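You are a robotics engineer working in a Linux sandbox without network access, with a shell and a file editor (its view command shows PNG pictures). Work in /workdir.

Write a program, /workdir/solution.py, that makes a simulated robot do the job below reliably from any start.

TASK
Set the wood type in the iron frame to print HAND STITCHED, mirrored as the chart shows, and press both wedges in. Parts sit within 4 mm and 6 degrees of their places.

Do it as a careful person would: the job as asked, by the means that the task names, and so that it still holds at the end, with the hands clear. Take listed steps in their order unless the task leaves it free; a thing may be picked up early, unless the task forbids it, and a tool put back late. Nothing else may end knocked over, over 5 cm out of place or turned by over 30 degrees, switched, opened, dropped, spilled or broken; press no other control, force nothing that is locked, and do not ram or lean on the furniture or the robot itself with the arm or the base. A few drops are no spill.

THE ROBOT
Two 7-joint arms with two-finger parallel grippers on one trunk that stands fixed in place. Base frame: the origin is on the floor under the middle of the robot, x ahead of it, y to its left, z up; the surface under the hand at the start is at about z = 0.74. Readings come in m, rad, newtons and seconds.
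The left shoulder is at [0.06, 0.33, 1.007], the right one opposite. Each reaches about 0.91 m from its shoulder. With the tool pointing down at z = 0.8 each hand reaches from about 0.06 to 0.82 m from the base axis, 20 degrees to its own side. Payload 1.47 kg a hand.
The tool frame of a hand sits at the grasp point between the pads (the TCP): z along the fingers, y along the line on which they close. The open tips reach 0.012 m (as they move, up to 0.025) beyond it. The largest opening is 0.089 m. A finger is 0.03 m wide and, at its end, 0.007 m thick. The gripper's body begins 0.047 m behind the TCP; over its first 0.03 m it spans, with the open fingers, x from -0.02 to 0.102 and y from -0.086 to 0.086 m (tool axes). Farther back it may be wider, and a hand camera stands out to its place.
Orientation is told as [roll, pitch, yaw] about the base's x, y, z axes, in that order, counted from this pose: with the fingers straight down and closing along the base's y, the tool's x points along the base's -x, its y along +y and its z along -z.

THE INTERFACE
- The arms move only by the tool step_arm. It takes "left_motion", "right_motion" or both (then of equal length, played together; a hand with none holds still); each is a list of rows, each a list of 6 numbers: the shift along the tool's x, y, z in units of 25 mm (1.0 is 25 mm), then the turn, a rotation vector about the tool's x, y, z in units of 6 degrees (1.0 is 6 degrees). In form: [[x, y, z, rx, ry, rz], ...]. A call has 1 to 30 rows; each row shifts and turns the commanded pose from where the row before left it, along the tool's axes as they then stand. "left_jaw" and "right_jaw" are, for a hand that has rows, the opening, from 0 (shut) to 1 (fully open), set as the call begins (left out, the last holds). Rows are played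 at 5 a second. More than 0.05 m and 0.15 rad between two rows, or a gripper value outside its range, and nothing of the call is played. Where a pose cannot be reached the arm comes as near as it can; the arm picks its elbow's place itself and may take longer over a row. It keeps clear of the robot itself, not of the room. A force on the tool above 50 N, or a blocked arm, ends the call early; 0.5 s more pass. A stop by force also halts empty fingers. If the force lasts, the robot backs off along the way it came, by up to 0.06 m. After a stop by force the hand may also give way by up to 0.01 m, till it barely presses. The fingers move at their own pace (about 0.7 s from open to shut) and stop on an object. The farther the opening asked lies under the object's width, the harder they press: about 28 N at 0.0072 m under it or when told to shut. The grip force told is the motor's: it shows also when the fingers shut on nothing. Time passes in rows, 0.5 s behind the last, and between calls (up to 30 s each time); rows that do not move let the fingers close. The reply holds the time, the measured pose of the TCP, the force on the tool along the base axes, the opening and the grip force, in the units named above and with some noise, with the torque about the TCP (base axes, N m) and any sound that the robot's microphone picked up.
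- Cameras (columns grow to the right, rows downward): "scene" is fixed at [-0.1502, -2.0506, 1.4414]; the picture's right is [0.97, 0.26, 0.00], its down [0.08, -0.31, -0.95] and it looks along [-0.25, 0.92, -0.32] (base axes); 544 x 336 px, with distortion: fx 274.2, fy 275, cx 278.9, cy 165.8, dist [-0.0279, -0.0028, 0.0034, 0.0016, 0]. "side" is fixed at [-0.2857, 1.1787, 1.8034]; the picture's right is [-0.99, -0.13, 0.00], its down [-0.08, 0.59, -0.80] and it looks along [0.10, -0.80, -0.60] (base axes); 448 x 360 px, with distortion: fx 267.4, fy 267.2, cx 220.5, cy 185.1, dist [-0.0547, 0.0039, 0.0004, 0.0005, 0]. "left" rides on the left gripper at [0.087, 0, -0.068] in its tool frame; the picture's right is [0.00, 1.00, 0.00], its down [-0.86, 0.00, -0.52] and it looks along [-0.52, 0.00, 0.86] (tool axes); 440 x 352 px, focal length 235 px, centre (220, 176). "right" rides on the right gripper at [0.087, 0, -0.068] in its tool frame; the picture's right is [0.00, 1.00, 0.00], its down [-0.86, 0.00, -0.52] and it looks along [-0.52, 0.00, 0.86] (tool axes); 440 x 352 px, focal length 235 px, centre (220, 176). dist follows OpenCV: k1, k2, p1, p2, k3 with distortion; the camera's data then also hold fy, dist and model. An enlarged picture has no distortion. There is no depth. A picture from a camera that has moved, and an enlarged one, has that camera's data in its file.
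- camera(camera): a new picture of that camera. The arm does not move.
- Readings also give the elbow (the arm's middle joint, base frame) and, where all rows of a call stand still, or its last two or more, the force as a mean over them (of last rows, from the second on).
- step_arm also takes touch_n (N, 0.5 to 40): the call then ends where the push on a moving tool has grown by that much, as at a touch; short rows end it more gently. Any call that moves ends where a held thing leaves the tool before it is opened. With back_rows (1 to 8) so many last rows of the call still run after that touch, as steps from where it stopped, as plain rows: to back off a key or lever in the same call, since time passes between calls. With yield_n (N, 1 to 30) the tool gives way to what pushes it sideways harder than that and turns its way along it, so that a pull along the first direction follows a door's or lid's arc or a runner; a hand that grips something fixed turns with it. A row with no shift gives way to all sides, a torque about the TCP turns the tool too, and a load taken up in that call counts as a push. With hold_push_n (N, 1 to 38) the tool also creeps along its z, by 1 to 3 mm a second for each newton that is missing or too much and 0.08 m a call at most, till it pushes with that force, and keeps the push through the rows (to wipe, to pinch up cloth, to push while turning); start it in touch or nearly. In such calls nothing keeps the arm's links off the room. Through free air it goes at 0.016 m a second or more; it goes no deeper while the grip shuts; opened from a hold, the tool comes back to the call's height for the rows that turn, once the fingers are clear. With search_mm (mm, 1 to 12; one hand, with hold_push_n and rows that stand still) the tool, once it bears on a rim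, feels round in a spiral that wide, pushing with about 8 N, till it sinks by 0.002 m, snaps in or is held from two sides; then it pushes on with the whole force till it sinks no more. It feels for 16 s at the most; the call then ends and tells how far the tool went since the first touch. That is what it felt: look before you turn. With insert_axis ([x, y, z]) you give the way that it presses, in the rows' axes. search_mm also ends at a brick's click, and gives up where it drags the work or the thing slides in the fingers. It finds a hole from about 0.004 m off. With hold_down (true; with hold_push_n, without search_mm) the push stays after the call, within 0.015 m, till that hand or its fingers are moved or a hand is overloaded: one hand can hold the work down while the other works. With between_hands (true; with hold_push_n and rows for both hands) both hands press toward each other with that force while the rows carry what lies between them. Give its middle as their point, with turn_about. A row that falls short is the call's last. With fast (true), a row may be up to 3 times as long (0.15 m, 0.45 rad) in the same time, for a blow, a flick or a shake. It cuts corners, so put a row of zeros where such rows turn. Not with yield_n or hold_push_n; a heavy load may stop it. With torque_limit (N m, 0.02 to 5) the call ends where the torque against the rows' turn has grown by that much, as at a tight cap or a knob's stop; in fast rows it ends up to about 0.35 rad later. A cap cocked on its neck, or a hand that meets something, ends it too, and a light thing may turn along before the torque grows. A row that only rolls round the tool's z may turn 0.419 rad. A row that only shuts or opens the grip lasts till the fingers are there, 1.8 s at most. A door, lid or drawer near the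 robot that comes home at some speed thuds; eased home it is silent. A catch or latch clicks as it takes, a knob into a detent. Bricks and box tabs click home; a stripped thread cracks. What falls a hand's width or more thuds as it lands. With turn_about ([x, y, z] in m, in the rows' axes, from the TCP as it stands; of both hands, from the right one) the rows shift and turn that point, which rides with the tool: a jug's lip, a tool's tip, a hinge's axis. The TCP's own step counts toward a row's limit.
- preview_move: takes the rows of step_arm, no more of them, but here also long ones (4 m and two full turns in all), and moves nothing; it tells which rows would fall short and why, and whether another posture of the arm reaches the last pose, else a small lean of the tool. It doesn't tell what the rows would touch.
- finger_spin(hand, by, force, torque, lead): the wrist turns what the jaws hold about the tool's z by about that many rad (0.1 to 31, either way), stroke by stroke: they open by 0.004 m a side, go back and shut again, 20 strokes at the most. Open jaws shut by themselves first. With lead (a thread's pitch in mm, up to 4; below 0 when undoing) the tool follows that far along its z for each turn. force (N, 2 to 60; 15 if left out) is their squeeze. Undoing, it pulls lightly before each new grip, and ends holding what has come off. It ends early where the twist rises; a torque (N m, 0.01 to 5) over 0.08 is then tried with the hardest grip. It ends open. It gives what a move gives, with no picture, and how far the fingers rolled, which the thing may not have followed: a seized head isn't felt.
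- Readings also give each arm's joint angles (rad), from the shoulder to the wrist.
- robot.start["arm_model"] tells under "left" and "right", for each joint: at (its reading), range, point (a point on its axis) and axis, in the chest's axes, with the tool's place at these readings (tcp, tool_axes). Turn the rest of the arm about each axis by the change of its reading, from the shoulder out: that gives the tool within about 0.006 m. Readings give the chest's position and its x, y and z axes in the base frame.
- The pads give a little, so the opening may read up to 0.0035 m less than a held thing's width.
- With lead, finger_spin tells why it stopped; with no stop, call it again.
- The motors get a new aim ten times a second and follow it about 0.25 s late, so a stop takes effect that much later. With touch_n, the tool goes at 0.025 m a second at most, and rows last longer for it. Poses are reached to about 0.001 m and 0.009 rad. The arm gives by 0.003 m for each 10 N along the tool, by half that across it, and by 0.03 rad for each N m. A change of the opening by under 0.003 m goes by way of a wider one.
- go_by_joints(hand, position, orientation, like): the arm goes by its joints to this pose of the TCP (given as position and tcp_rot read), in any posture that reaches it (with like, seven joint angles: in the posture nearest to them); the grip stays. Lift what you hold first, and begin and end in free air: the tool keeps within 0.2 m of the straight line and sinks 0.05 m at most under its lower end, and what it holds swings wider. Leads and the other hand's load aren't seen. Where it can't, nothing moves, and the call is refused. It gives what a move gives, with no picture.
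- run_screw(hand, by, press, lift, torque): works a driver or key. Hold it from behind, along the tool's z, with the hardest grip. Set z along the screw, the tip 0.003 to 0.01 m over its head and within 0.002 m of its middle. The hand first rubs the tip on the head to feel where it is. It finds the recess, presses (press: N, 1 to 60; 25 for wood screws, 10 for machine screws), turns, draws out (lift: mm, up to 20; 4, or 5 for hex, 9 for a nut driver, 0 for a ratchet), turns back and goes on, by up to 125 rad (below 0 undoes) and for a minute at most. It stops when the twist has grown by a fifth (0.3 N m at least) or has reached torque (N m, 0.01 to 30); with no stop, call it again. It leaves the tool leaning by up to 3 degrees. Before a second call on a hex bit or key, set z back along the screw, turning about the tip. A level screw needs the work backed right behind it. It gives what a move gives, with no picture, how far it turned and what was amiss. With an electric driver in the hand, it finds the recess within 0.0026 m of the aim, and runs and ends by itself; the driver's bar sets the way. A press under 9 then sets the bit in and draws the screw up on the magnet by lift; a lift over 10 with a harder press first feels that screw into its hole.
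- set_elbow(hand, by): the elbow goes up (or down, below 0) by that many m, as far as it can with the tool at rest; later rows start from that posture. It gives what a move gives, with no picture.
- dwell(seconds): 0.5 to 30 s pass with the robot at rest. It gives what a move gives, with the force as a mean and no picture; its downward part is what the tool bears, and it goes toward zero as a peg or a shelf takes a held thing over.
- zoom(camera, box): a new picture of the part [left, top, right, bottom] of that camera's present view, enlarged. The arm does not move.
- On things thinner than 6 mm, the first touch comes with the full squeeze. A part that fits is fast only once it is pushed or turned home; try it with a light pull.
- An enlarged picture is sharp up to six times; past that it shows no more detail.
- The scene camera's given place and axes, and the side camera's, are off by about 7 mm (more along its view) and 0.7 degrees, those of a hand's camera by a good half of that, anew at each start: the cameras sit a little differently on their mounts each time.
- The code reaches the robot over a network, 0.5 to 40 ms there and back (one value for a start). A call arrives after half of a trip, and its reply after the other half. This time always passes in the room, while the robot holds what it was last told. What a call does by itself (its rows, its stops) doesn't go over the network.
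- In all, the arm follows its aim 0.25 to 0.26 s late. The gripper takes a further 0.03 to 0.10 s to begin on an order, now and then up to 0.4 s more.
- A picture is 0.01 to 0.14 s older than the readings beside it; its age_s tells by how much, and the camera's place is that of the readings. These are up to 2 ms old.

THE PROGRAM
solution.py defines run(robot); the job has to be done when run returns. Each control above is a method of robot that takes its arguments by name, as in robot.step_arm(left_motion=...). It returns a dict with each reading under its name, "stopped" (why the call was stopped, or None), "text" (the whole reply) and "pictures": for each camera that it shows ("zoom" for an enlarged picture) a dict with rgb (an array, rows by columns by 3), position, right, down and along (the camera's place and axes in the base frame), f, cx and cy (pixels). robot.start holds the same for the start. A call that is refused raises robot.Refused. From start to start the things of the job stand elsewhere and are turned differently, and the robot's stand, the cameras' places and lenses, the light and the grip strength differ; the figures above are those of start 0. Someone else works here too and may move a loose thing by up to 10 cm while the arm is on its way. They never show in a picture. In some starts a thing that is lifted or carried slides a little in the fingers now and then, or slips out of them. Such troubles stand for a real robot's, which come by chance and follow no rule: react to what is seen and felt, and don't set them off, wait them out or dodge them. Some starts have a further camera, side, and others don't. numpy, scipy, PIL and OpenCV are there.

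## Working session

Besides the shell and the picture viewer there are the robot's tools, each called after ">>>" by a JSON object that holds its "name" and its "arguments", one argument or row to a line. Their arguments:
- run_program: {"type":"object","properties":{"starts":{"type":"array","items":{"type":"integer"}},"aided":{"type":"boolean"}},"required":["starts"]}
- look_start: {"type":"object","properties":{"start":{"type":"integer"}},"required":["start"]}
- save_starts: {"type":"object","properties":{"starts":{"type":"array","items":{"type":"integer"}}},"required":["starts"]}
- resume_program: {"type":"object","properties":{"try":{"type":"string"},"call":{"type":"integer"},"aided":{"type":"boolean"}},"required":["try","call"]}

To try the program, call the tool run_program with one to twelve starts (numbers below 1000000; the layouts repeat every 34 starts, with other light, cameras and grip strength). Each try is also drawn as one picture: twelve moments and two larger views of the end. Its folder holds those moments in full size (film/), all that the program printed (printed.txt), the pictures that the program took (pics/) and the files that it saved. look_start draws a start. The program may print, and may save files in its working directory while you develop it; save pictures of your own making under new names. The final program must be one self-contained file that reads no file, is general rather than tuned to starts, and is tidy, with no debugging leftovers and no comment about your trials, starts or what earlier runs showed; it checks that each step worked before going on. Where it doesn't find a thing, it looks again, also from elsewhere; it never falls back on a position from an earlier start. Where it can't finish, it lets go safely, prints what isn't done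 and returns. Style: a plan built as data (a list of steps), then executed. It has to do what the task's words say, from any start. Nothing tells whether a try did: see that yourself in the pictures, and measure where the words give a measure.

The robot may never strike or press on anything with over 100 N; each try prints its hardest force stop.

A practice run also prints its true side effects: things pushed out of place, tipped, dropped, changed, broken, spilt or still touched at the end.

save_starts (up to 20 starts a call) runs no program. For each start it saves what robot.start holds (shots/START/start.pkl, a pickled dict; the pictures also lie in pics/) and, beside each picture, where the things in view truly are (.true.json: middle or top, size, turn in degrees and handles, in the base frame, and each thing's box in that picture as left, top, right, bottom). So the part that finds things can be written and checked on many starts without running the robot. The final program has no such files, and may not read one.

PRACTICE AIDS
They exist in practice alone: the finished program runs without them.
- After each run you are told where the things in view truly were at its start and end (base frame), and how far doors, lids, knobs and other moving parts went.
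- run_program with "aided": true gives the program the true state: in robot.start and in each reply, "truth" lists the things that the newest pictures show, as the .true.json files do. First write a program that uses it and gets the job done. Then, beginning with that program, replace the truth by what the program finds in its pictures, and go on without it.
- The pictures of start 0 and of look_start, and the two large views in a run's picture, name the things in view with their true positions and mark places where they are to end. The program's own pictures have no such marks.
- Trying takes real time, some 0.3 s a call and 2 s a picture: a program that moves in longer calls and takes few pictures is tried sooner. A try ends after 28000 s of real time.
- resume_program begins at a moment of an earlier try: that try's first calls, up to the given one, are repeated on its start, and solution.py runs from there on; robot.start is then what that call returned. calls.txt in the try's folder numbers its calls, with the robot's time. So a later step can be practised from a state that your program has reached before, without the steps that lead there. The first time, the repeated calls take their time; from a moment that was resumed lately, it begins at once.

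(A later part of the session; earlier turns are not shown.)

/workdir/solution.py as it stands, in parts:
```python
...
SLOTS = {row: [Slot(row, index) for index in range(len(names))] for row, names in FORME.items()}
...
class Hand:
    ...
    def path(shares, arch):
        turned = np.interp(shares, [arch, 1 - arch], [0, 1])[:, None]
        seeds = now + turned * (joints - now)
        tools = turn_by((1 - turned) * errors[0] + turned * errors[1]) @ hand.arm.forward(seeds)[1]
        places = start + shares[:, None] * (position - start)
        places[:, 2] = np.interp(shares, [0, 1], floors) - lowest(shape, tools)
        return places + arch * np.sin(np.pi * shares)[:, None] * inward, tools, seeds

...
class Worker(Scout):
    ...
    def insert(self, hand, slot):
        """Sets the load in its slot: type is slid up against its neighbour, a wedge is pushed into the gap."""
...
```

>>> {"name": "run_program", "arguments": {
  "starts": [400,402,403,404,405,406]
}}

```text
start 400: the program ran to its end; ended at 685 s after 698 calls; force stops 0; side effects: none; picture: runs/032_start400/film.png
truly, at the start (base frame, m): iron type frame middle [0.533, 0.049, 0.748], turned 140.0 degrees; letter h block middle [0.687, 0.261, 0.768], turned 90.0 degrees; letter a block middle [0.682, 0.1, 0.752], turned -131.0 degrees; letter n block middle [0.728, -0.006, 0.752], turned -152.0 degrees; letter d block middle [0.728, 0.34, 0.768], turned 7.0 degrees; sprig block middle [0.608, -0.203, 0.768], turned 113.0 degrees; letter s block middle [0.762, -0.089, 0.752], turned -112.0 degrees; letter t block middle [0.554, -0.272, 0.768], turned 10.0 degrees; letter i block middle [0.716, 0.2, 0.768], turned 135.0 degrees; letter t block middle [0.624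, -0.357, 0.768], turned 19.0 degrees; letter c block middle [0.738, 0.134, 0.752], turned -144.0 degrees; letter h block middle [0.609, -0.061, 0.752], turned 163.0 degrees; letter e block middle [0.741, 0.296, 0.768], turned 140.0 degrees; letter d block middle [0.489, 0.251, 0.768], turned -121.0 degrees; brass wedge middle [0.624, -0.102, 0.757], turned -96.0 degrees; brass wedge middle [0.681, -0.109, 0.757], turned 67.0 degrees
truly, at the end (base frame, m): iron type frame middle [0.533, 0.049, 0.748], turned 140.0 degrees; letter h block middle [0.465, 0.073, 0.759], turned 140.0 degrees; letter a block middle [0.481, 0.06, 0.759], turned 140.0 degrees; letter n block middle [0.496, 0.047, 0.759], turned 140.0 degrees; letter d block middle [0.587, 0.035, 0.759], turned 140.0 degrees; sprig block middle [0.541, 0.011, 0.759], turned 140.0 degrees; letter s block middle [0.495, 0.112, 0.759], turned 140.0 degrees; letter t block middle [0.53, 0.082, 0.759], turned 140.0 degrees; letter i block middle [0.519, 0.091, 0.759], turned 140.0 degrees; letter t block middle [0.508, 0.101, 0.759], turned 140.0 degrees; letter c block middle [0.544, 0.07, 0.759], turned 140.0 degrees; letter h block middle [0.559, 0.058, 0.759], turned 140.0 degrees; letter e block middle [0.573, 0.046, 0.759], turned 140.0 degrees; letter d block middle [0.511, 0.035, 0.759], turned 140.0 degrees; brass wedge middle [0.571, -0.014, 0.764], turned -40.0 degrees; brass wedge middle [0.602, 0.022, 0.764], turned -40.0 degrees
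The type is set and both wedges are pressed in.

start 402: the program ran to its end; ended at 750 s after 723 calls; force stops 0; side effects: none; picture: runs/032_start402/film.png
truly, at the start (base frame, m): iron type frame middle [0.581, 0.012, 0.748], turned -92.0 degrees; letter h block middle [0.467, 0.444, 0.752], turned 140.0 degrees; letter a block middle [0.524, 0.16, 0.752], turned -143.0 degrees; letter n block middle [0.671, -0.053, 0.752], turned -80.0 degrees; letter d block middle [0.558, 0.051, 0.764], turned -58.0 degrees; sprig block middle [0.475, 0.096, 0.752], turned 72.0 degrees; letter s block middle [0.518, -0.341, 0.768], turned -1.0 degrees; letter t block middle [0.646, -0.149, 0.768], turned -156.0 degrees; letter i block middle [0.667, 0.379, 0.768], turned 129.0 degrees; letter t block middle [0.702, 0.023, 0.752], turned -128.0 degrees; letter c block middle [0.766, 0.218, 0.752], turned -164.0 degrees; letter h block middle [0.605, 0.153, 0.752], turned 63.0 degrees; letter e block middle [0.699, 0.098, 0.752], turned 134.0 degrees; letter d block middle [0.711, -0.059, 0.752], turned 49.0 degrees; brass wedge middle [0.736, -0.111, 0.757], turned -92.0 degrees; brass wedge middle [0.477, -0.329, 0.773], turned 166.0 degrees
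truly, at the end (base frame, m): iron type frame middle [0.581, 0.012, 0.748], turned -92.0 degrees; letter h block middle [0.558, 0.027, 0.759], turned -92.0 degrees; letter a block middle [0.603, -0.035, 0.759], turned -92.0 degrees; letter n block middle [0.604, -0.015, 0.759], turned -92.0 degrees; letter d block middle [0.605, 0.004, 0.759], turned -92.0 degrees; sprig block middle [0.606, 0.042, 0.759], turned -92.0 degrees; letter s block middle [0.554, -0.056, 0.759], turned -92.0 degrees; letter t block middle [0.555, -0.039, 0.759], turned -92.0 degrees; letter i block middle [0.555, -0.024, 0.759], turned -92.0 degrees; letter t block middle [0.557, -0.01, 0.759], turned -92.0 degrees; letter c block middle [0.557, 0.008, 0.759], turned -92.0 degrees; letter h block middle [0.602, -0.056, 0.759], turned -92.0 degrees; letter e block middle [0.558, 0.046, 0.759], turned -92.0 degrees; letter d block middle [0.56, 0.063, 0.759], turned -92.0 degrees; brass wedge middle [0.56, 0.083, 0.764], turned -92.0 degrees; brass wedge middle [0.608, 0.081, 0.764], turned -93.0 degrees
The type is set and both wedges are pressed in.

start 403: the program ran to its end; ended at 766 s after 746 calls; force stops 0; side effects: none; picture: runs/032_start403/film.png
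truly, at the start (base frame, m): iron type frame middle [0.613, 0.014, 0.748], turned 48.0 degrees; letter h block middle [0.509, 0.101, 0.752], turned -22.0 degrees; letter a block middle [0.546, 0.283, 0.768], turned 137.0 degrees; letter n block middle [0.697, -0.04, 0.752], turned -141.0 degrees; letter d block middle [0.441, 0.389, 0.768], turned 123.0 degrees; sprig block middle [0.568, -0.264, 0.768], turned 97.0 degrees; letter s block middle [0.512, 0.147, 0.752], turned 18.0 degrees; letter t block middle [0.508, -0.273, 0.768], turned 145.0 degrees; letter i block middle [0.39, 0.029, 0.752], turned -99.0 degrees; letter t block middle [0.515, -0.081, 0.752], turned -89.0 degrees; letter c block middle [0.762, 0.279, 0.749], turned 13.0 degrees; letter h block middle [0.627, 0.095, 0.769], turned -32.0 degrees; letter e block middle [0.656, 0.14, 0.752], turned -33.0 degrees; letter d block middle [0.646, 0.333, 0.768], turned 172.0 degrees; brass wedge middle [0.43, -0.396, 0.757], turned 21.0 degrees; brass wedge middle [0.546, -0.381, 0.757], turned -84.0 degrees
truly, at the end (base frame, m): iron type frame middle [0.613, 0.014, 0.748], turned 48.0 degrees; letter h block middle [0.621, -0.012, 0.759], turned 48.0 degrees; letter a block middle [0.627, 0.065, 0.759], turned 48.0 degrees; letter n block middle [0.613, 0.051, 0.759], turned 48.0 degrees; letter d block middle [0.6, 0.036, 0.759], turned 48.0 degrees; sprig block middle [0.574, 0.008, 0.759], turned 48.0 degrees; letter s block middle [0.677, 0.05, 0.759], turned 48.0 degrees; letter t block middle [0.666, 0.037, 0.759], turned 48.0 degrees; letter i block middle [0.656, 0.026, 0.759], turned 48.0 degrees; letter t block middle [0.646, 0.016, 0.759], turned 48.0 degrees; letter c block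 middle [0.634, 0.002, 0.759], turned 48.0 degrees; letter h block middle [0.641, 0.08, 0.759], turned 48.0 degrees; letter e block middle [0.609, -0.026, 0.759], turned 47.0 degrees; letter d block middle [0.596, -0.04, 0.759], turned 48.0 degrees; brass wedge middle [0.548, -0.021, 0.764], turned 48.0 degrees; brass wedge middle [0.584, -0.053, 0.764], turned -132.0 degrees
The type is set and both wedges are pressed in.

start 404: the program ran to its end; ended at 734 s after 711 calls; force stops 0; side effects: none; picture: runs/032_start404/film.png
truly, at the start (base frame, m): iron type frame middle [0.656, 0.133, 0.748], turned -88.0 degrees; letter h block middle [0.746, 0.207, 0.752], turned 37.0 degrees; letter a block middle [0.692, 0.446, 0.768], turned -123.0 degrees; letter n block middle [0.687, -0.11, 0.768], turned 47.0 degrees; letter d block middle [0.508, 0.258, 0.752], turned -38.0 degrees; sprig block middle [0.594, -0.038, 0.768], turned 167.0 degrees; letter s block middle [0.581, 0.236, 0.752], turned 62.0 degrees; letter t block middle [0.691, -0.23, 0.768], turned 74.0 degrees; letter i block middle [0.69, 0.248, 0.752], turned -177.0 degrees; letter t block middle [0.639, -0.103, 0.768], turned 170.0 degrees; letter c block middle [0.738, 0.545, 0.752], turned 15.0 degrees; letter h block middle [0.79, 0.131, 0.752], turned 8.0 degrees; letter e block middle [0.57, 0.127, 0.752], turned -149.0 degrees; letter d block middle [0.562, 0.404, 0.768], turned -127.0 degrees; brass wedge middle [0.511, -0.009, 0.757], turned 21.0 degrees; brass wedge middle [0.655, 0.076, 0.774], turned -146.0 degrees
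truly, at the end (base frame, m): iron type frame middle [0.656, 0.133, 0.748], turned -88.0 degrees; letter h block middle [0.681, 0.066, 0.759], turned -88.0 degrees; letter a block middle [0.681, 0.087, 0.759], turned -88.0 degrees; letter n block middle [0.68, 0.107, 0.759], turned -89.0 degrees; letter d block middle [0.63, 0.182, 0.759], turned -88.0 degrees; sprig block middle [0.679, 0.165, 0.759], turned -89.0 degrees; letter s block middle [0.633, 0.063, 0.759], turned -88.0 degrees; letter t block middle [0.633, 0.109, 0.759], turned -88.0 degrees; letter i block middle [0.633, 0.094, 0.759], turned -88.0 degrees; letter t block middle [0.633, 0.08, 0.759], turned -88.0 degrees; letter c block middle [0.631, 0.127, 0.759], turned -88.0 degrees; letter h block middle [0.631, 0.146, 0.759], turned -88.0 degrees; letter e block middle [0.63, 0.165, 0.759], turned -88.0 degrees; letter d block middle [0.68, 0.126, 0.759], turned -89.0 degrees; brass wedge middle [0.63, 0.202, 0.764], turned 93.0 degrees; brass wedge middle [0.678, 0.203, 0.764], turned 92.0 degrees
The type is set and both wedges are pressed in.

start 405: the program ran to its end; ended at 801 s after 818 calls; force stops 0; side effects: none; picture: runs/032_start405/film.png
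truly, at the start (base frame, m): iron type frame middle [0.589, 0.002, 0.748], turned -92.0 degrees; letter h block middle [0.477, 0.453, 0.752], turned 67.0 degrees; letter a block middle [0.491, 0.319, 0.768], turned -56.0 degrees; letter n block middle [0.439, -0.041, 0.752], turned 91.0 degrees; letter d block middle [0.449, 0.115, 0.752], turned -124.0 degrees; sprig block middle [0.512, -0.357, 0.768], turned 166.0 degrees; letter s block middle [0.728, -0.232, 0.752], turned -53.0 degrees; letter t block middle [0.587, -0.052, 0.769], turned -71.0 degrees; letter i block middle [0.476, -0.04, 0.752], turned -4.0 degrees; letter t block middle [0.47, -0.23, 0.768], turned 128.0 degrees; letter c block middle [0.646, 0.118, 0.752], turned 88.0 degrees; letter h block middle [0.614, 0.027, 0.769], turned -29.0 degrees; letter e block middle [0.435, 0.015, 0.752], turned 38.0 degrees; letter d block middle [0.407, 0.139, 0.752], turned -106.0 degrees; brass wedge middle [0.611, -0.233, 0.773], turned -131.0 degrees; brass wedge middle [0.675, -0.073, 0.757], turned 93.0 degrees
truly, at the end (base frame, m): iron type frame middle [0.589, 0.002, 0.748], turned -92.0 degrees; letter h block middle [0.565, 0.017, 0.759], turned -92.0 degrees; letter a block middle [0.611, -0.045, 0.759], turned -92.0 degrees; letter n block middle [0.611, -0.025, 0.759], turned -92.0 degrees; letter d block middle [0.567, 0.053, 0.759], turned -92.0 degrees; sprig block middle [0.614, 0.032, 0.759], turned -92.0 degrees; letter s block middle [0.562, -0.066, 0.759], turned -92.0 degrees; letter t block middle [0.563, -0.049, 0.759], turned -92.0 degrees; letter i block middle [0.564, -0.035, 0.759], turned -92.0 degrees; letter t block middle [0.564, -0.02, 0.759], turned -92.0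 degrees; letter c block middle [0.564, -0.002, 0.759], turned -92.0 degrees; letter h block middle [0.61, -0.066, 0.759], turned -92.0 degrees; letter e block middle [0.566, 0.036, 0.759], turned -92.0 degrees; letter d block middle [0.612, -0.006, 0.759], turned -92.0 degrees; brass wedge middle [0.567, 0.073, 0.764], turned 88.0 degrees; brass wedge middle [0.615, 0.071, 0.764], turned 87.0 degrees
While trying to set D (place 4 from the right in the back row): the fingers stopped 0 mm apart, which does not fit D
While trying to set C (place 5 from the right in the front row): C slipped out of the fingers
The type is set and both wedges are pressed in.

start 406: the program ran to its end; ended at 836 s after 797 calls; force stops 0; side effects: none; picture: runs/032_start406/film.png
truly, at the start (base frame, m): iron type frame middle [0.674, 0.057, 0.748], turned -93.0 degrees; letter h block middle [0.753, 0.444, 0.752], turned -172.0 degrees; letter a block middle [0.719, 0.131, 0.769], turned -52.0 degrees; letter n block middle [0.475, -0.291, 0.752], turned 9.0 degrees; letter d block middle [0.783, 0.109, 0.752], turned -63.0 degrees; sprig block middle [0.695, -0.268, 0.768], turned -161.0 degrees; letter s block middle [0.699, 0.062, 0.764], turned -135.0 degrees; letter t block middle [0.67, -0.221, 0.768], turned 103.0 degrees; letter i block middle [0.656, 0.102, 0.758], turned -5.0 degrees; letter t block middle [0.644, -0.07, 0.752], turned -5.0 degrees; letter c block middle [0.519, 0.25, 0.768], turned -104.0 degrees; letter h block middle [0.821, 0.367, 0.752], turned -130.0 degrees; letter e block middle [0.654, 0.211, 0.768], turned -87.0 degrees; letter d block middle [0.696, 0.02, 0.764], turned 128.0 degrees; brass wedge middle [0.582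, -0.043, 0.757], turned 136.0 degrees; brass wedge middle [0.471, -0.221, 0.757], turned 90.0 degrees
truly, at the end (base frame, m): iron type frame middle [0.674, 0.057, 0.748], turned -93.0 degrees; letter h block middle [0.695, -0.011, 0.759], turned -93.0 degrees; letter a block middle [0.696, 0.009, 0.759], turned -93.0 degrees; letter n block middle [0.697, 0.029, 0.759], turned -93.0 degrees; letter d block middle [0.653, 0.109, 0.759], turned -93.0 degrees; sprig block middle [0.7, 0.087, 0.759], turned -93.0 degrees; letter s block middle [0.647, -0.011, 0.759], turned -93.0 degrees; letter t block middle [0.647, 0.006, 0.759], turned -93.0 degrees; letter i block middle [0.649, 0.021, 0.759], turned -93.0 degrees; letter t block middle [0.65, 0.035, 0.759], turned -93.0 degrees; letter c block middle [0.65, 0.053, 0.759], turned -93.0 degrees; letter h block middle [0.651, 0.073, 0.759], turned -93.0 degrees; letter e block middle [0.653, 0.091, 0.759], turned -93.0 degrees; letter d block middle [0.698, 0.048, 0.759], turned -93.0 degrees; brass wedge middle [0.654, 0.128, 0.764], turned 87.0 degrees; brass wedge middle [0.702, 0.126, 0.764], turned 87.0 degrees
The type is set and both wedges are pressed in.
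```

```bash
cd /workdir; python dev/last.py 032 400:.533,.049,140 402:.581,.012,-92 403:.613,.014,48 404:.656,.133,-88 405:.589,.002,-92 406:.674,.057,-93
python - <<'EOF'
import numpy as np, sys
sys.path.insert(0,'/workdir')
import solution as S
names="H A N D sprig S T I T C H E D wedge wedge".split()
ends={400:((533,49,140),"465,73 481,60 496,47 587,35 541,11 495,112 530,82 519,91 508,101 544,70 559,58 573,46 511,35 571,-14 602,22"),
402:((581,12,-92),"558,27 603,-35 604,-15 605,4 606,42 554,-56 555,-39 555,-24 557,-10 557,8 602,-56 558,46 560,63 560,83 608,81"),
403:((613,14,48),"621,-12 627,65 613,51 600,36 574,8 677,50 666,37 656,26 646,16 634,2 641,80 609,-26 596,-40 548,-21 584,-53"),
404:((656,133,-88),"681,66 681,87 680,107 630,182 679,165 633,63 633,109 633,94 633,80 631,127 631,146 630,165 680,126 630,202 678,203"),
405:((589,2,-92),"565,17 611,-45 611,-25 567,53 614,32 562,-66 563,-49 564,-35 564,-20 564,-2 610,-66 566,36 612,-6 567,73 615,71"),
406:((674,57,-93),"695,-11 696,9 697,29 653,109 700,87 647,-11 647,6 649,21 650,35 650,53 651,73 653,91 698,48 654,128 702,126")}
slots=[s for r in S.SLOTS.values() for s in r]
for k,((x,y,a),t) in ends.items():
    a=np.radians(a); R=np.array([[np.cos(a),-np.sin(a)],[np.sin(a),np.cos(a)]])
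    P=(np.array([[float(v) for v in p.split(',')] for p in t.split()])-[x,y])@R
    print(k,'worst miss mm %.1f'%max(min(np.linalg.norm(p-s.place[:2]*1e3) for p,n in zip(P,names) if n==s.name) for s in slots))
EOF
rm -rf __pycache__; md5sum solution.py; cmp solution.py runs/032_start400/solution.py && cmp solution.py runs/028_start320/solution.py && echo identical
echo slips $(cat runs/0{28,29,30,31,32}_*/printed.txt | grep -c "slipped out") in $(grep -l "slipped out" runs/0{28,29,30,31,32}_*/printed.txt | wc -l); echo empty $(cat runs/0{28,29,30,31,32}_*/printed.txt | grep -c "0 mm apart"); cat runs/0{28,29,30,31,32}_*/printed.txt | grep -v -e "slipped out" -e "0 mm apart" | sort | uniq -c
```

```text
400 worst miss mm 1.3
402 worst miss mm 1.4
403 worst miss mm 1.5
404 worst miss mm 1.5
405 worst miss mm 1.2
406 worst miss mm 1.3
9f36c20415be29d2e17f174686229bfe  solution.py
identical
slips 12 in 10
empty 6
     34 The type is set and both wedges are pressed in.
      1 While trying to set A (place 2 from the right in the back row): the left hand finds no way aside
```

View /workdir/v/a.png

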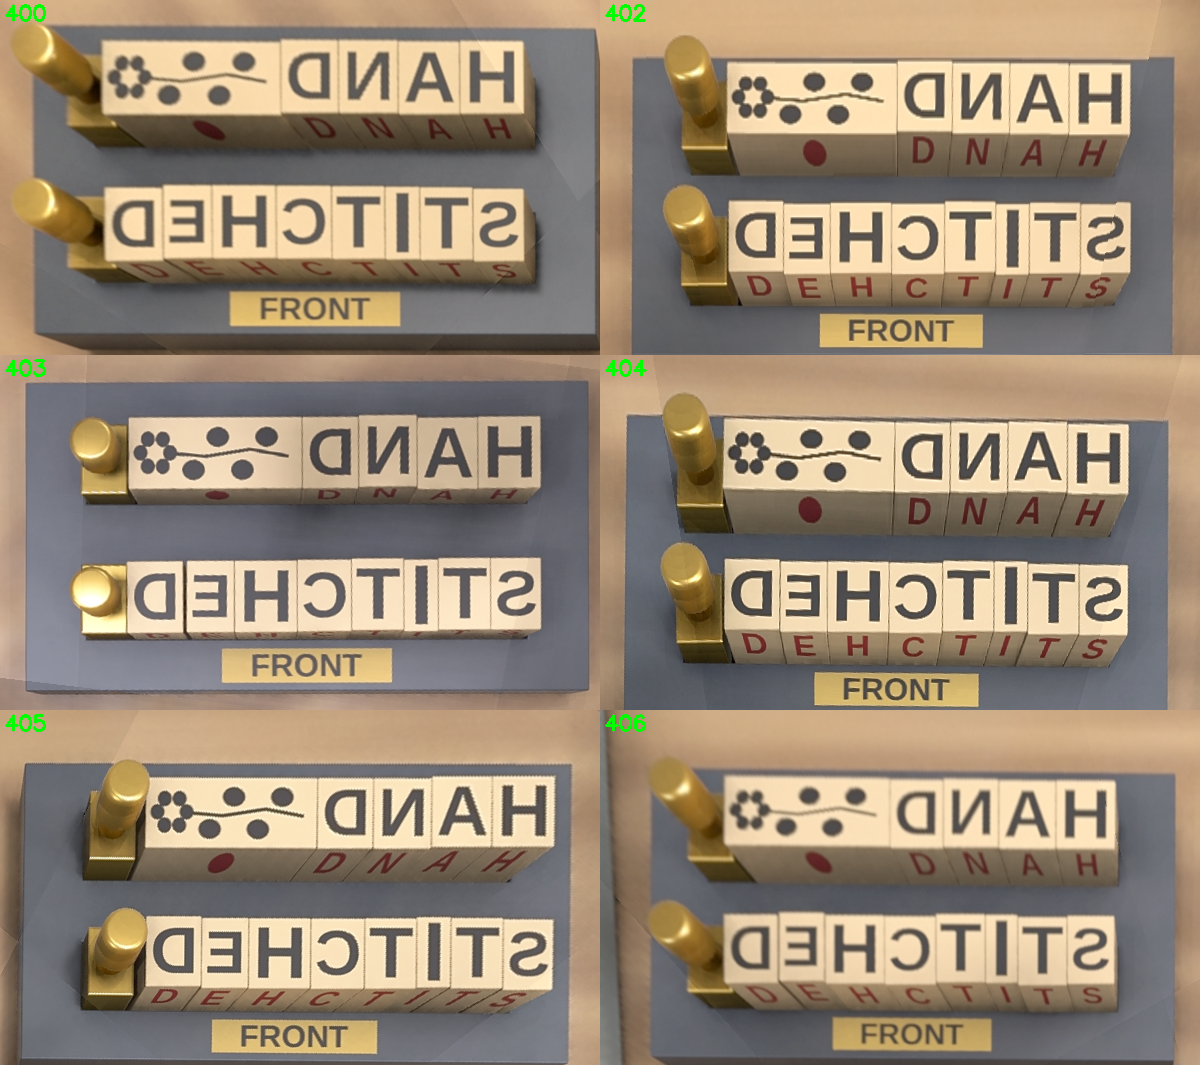

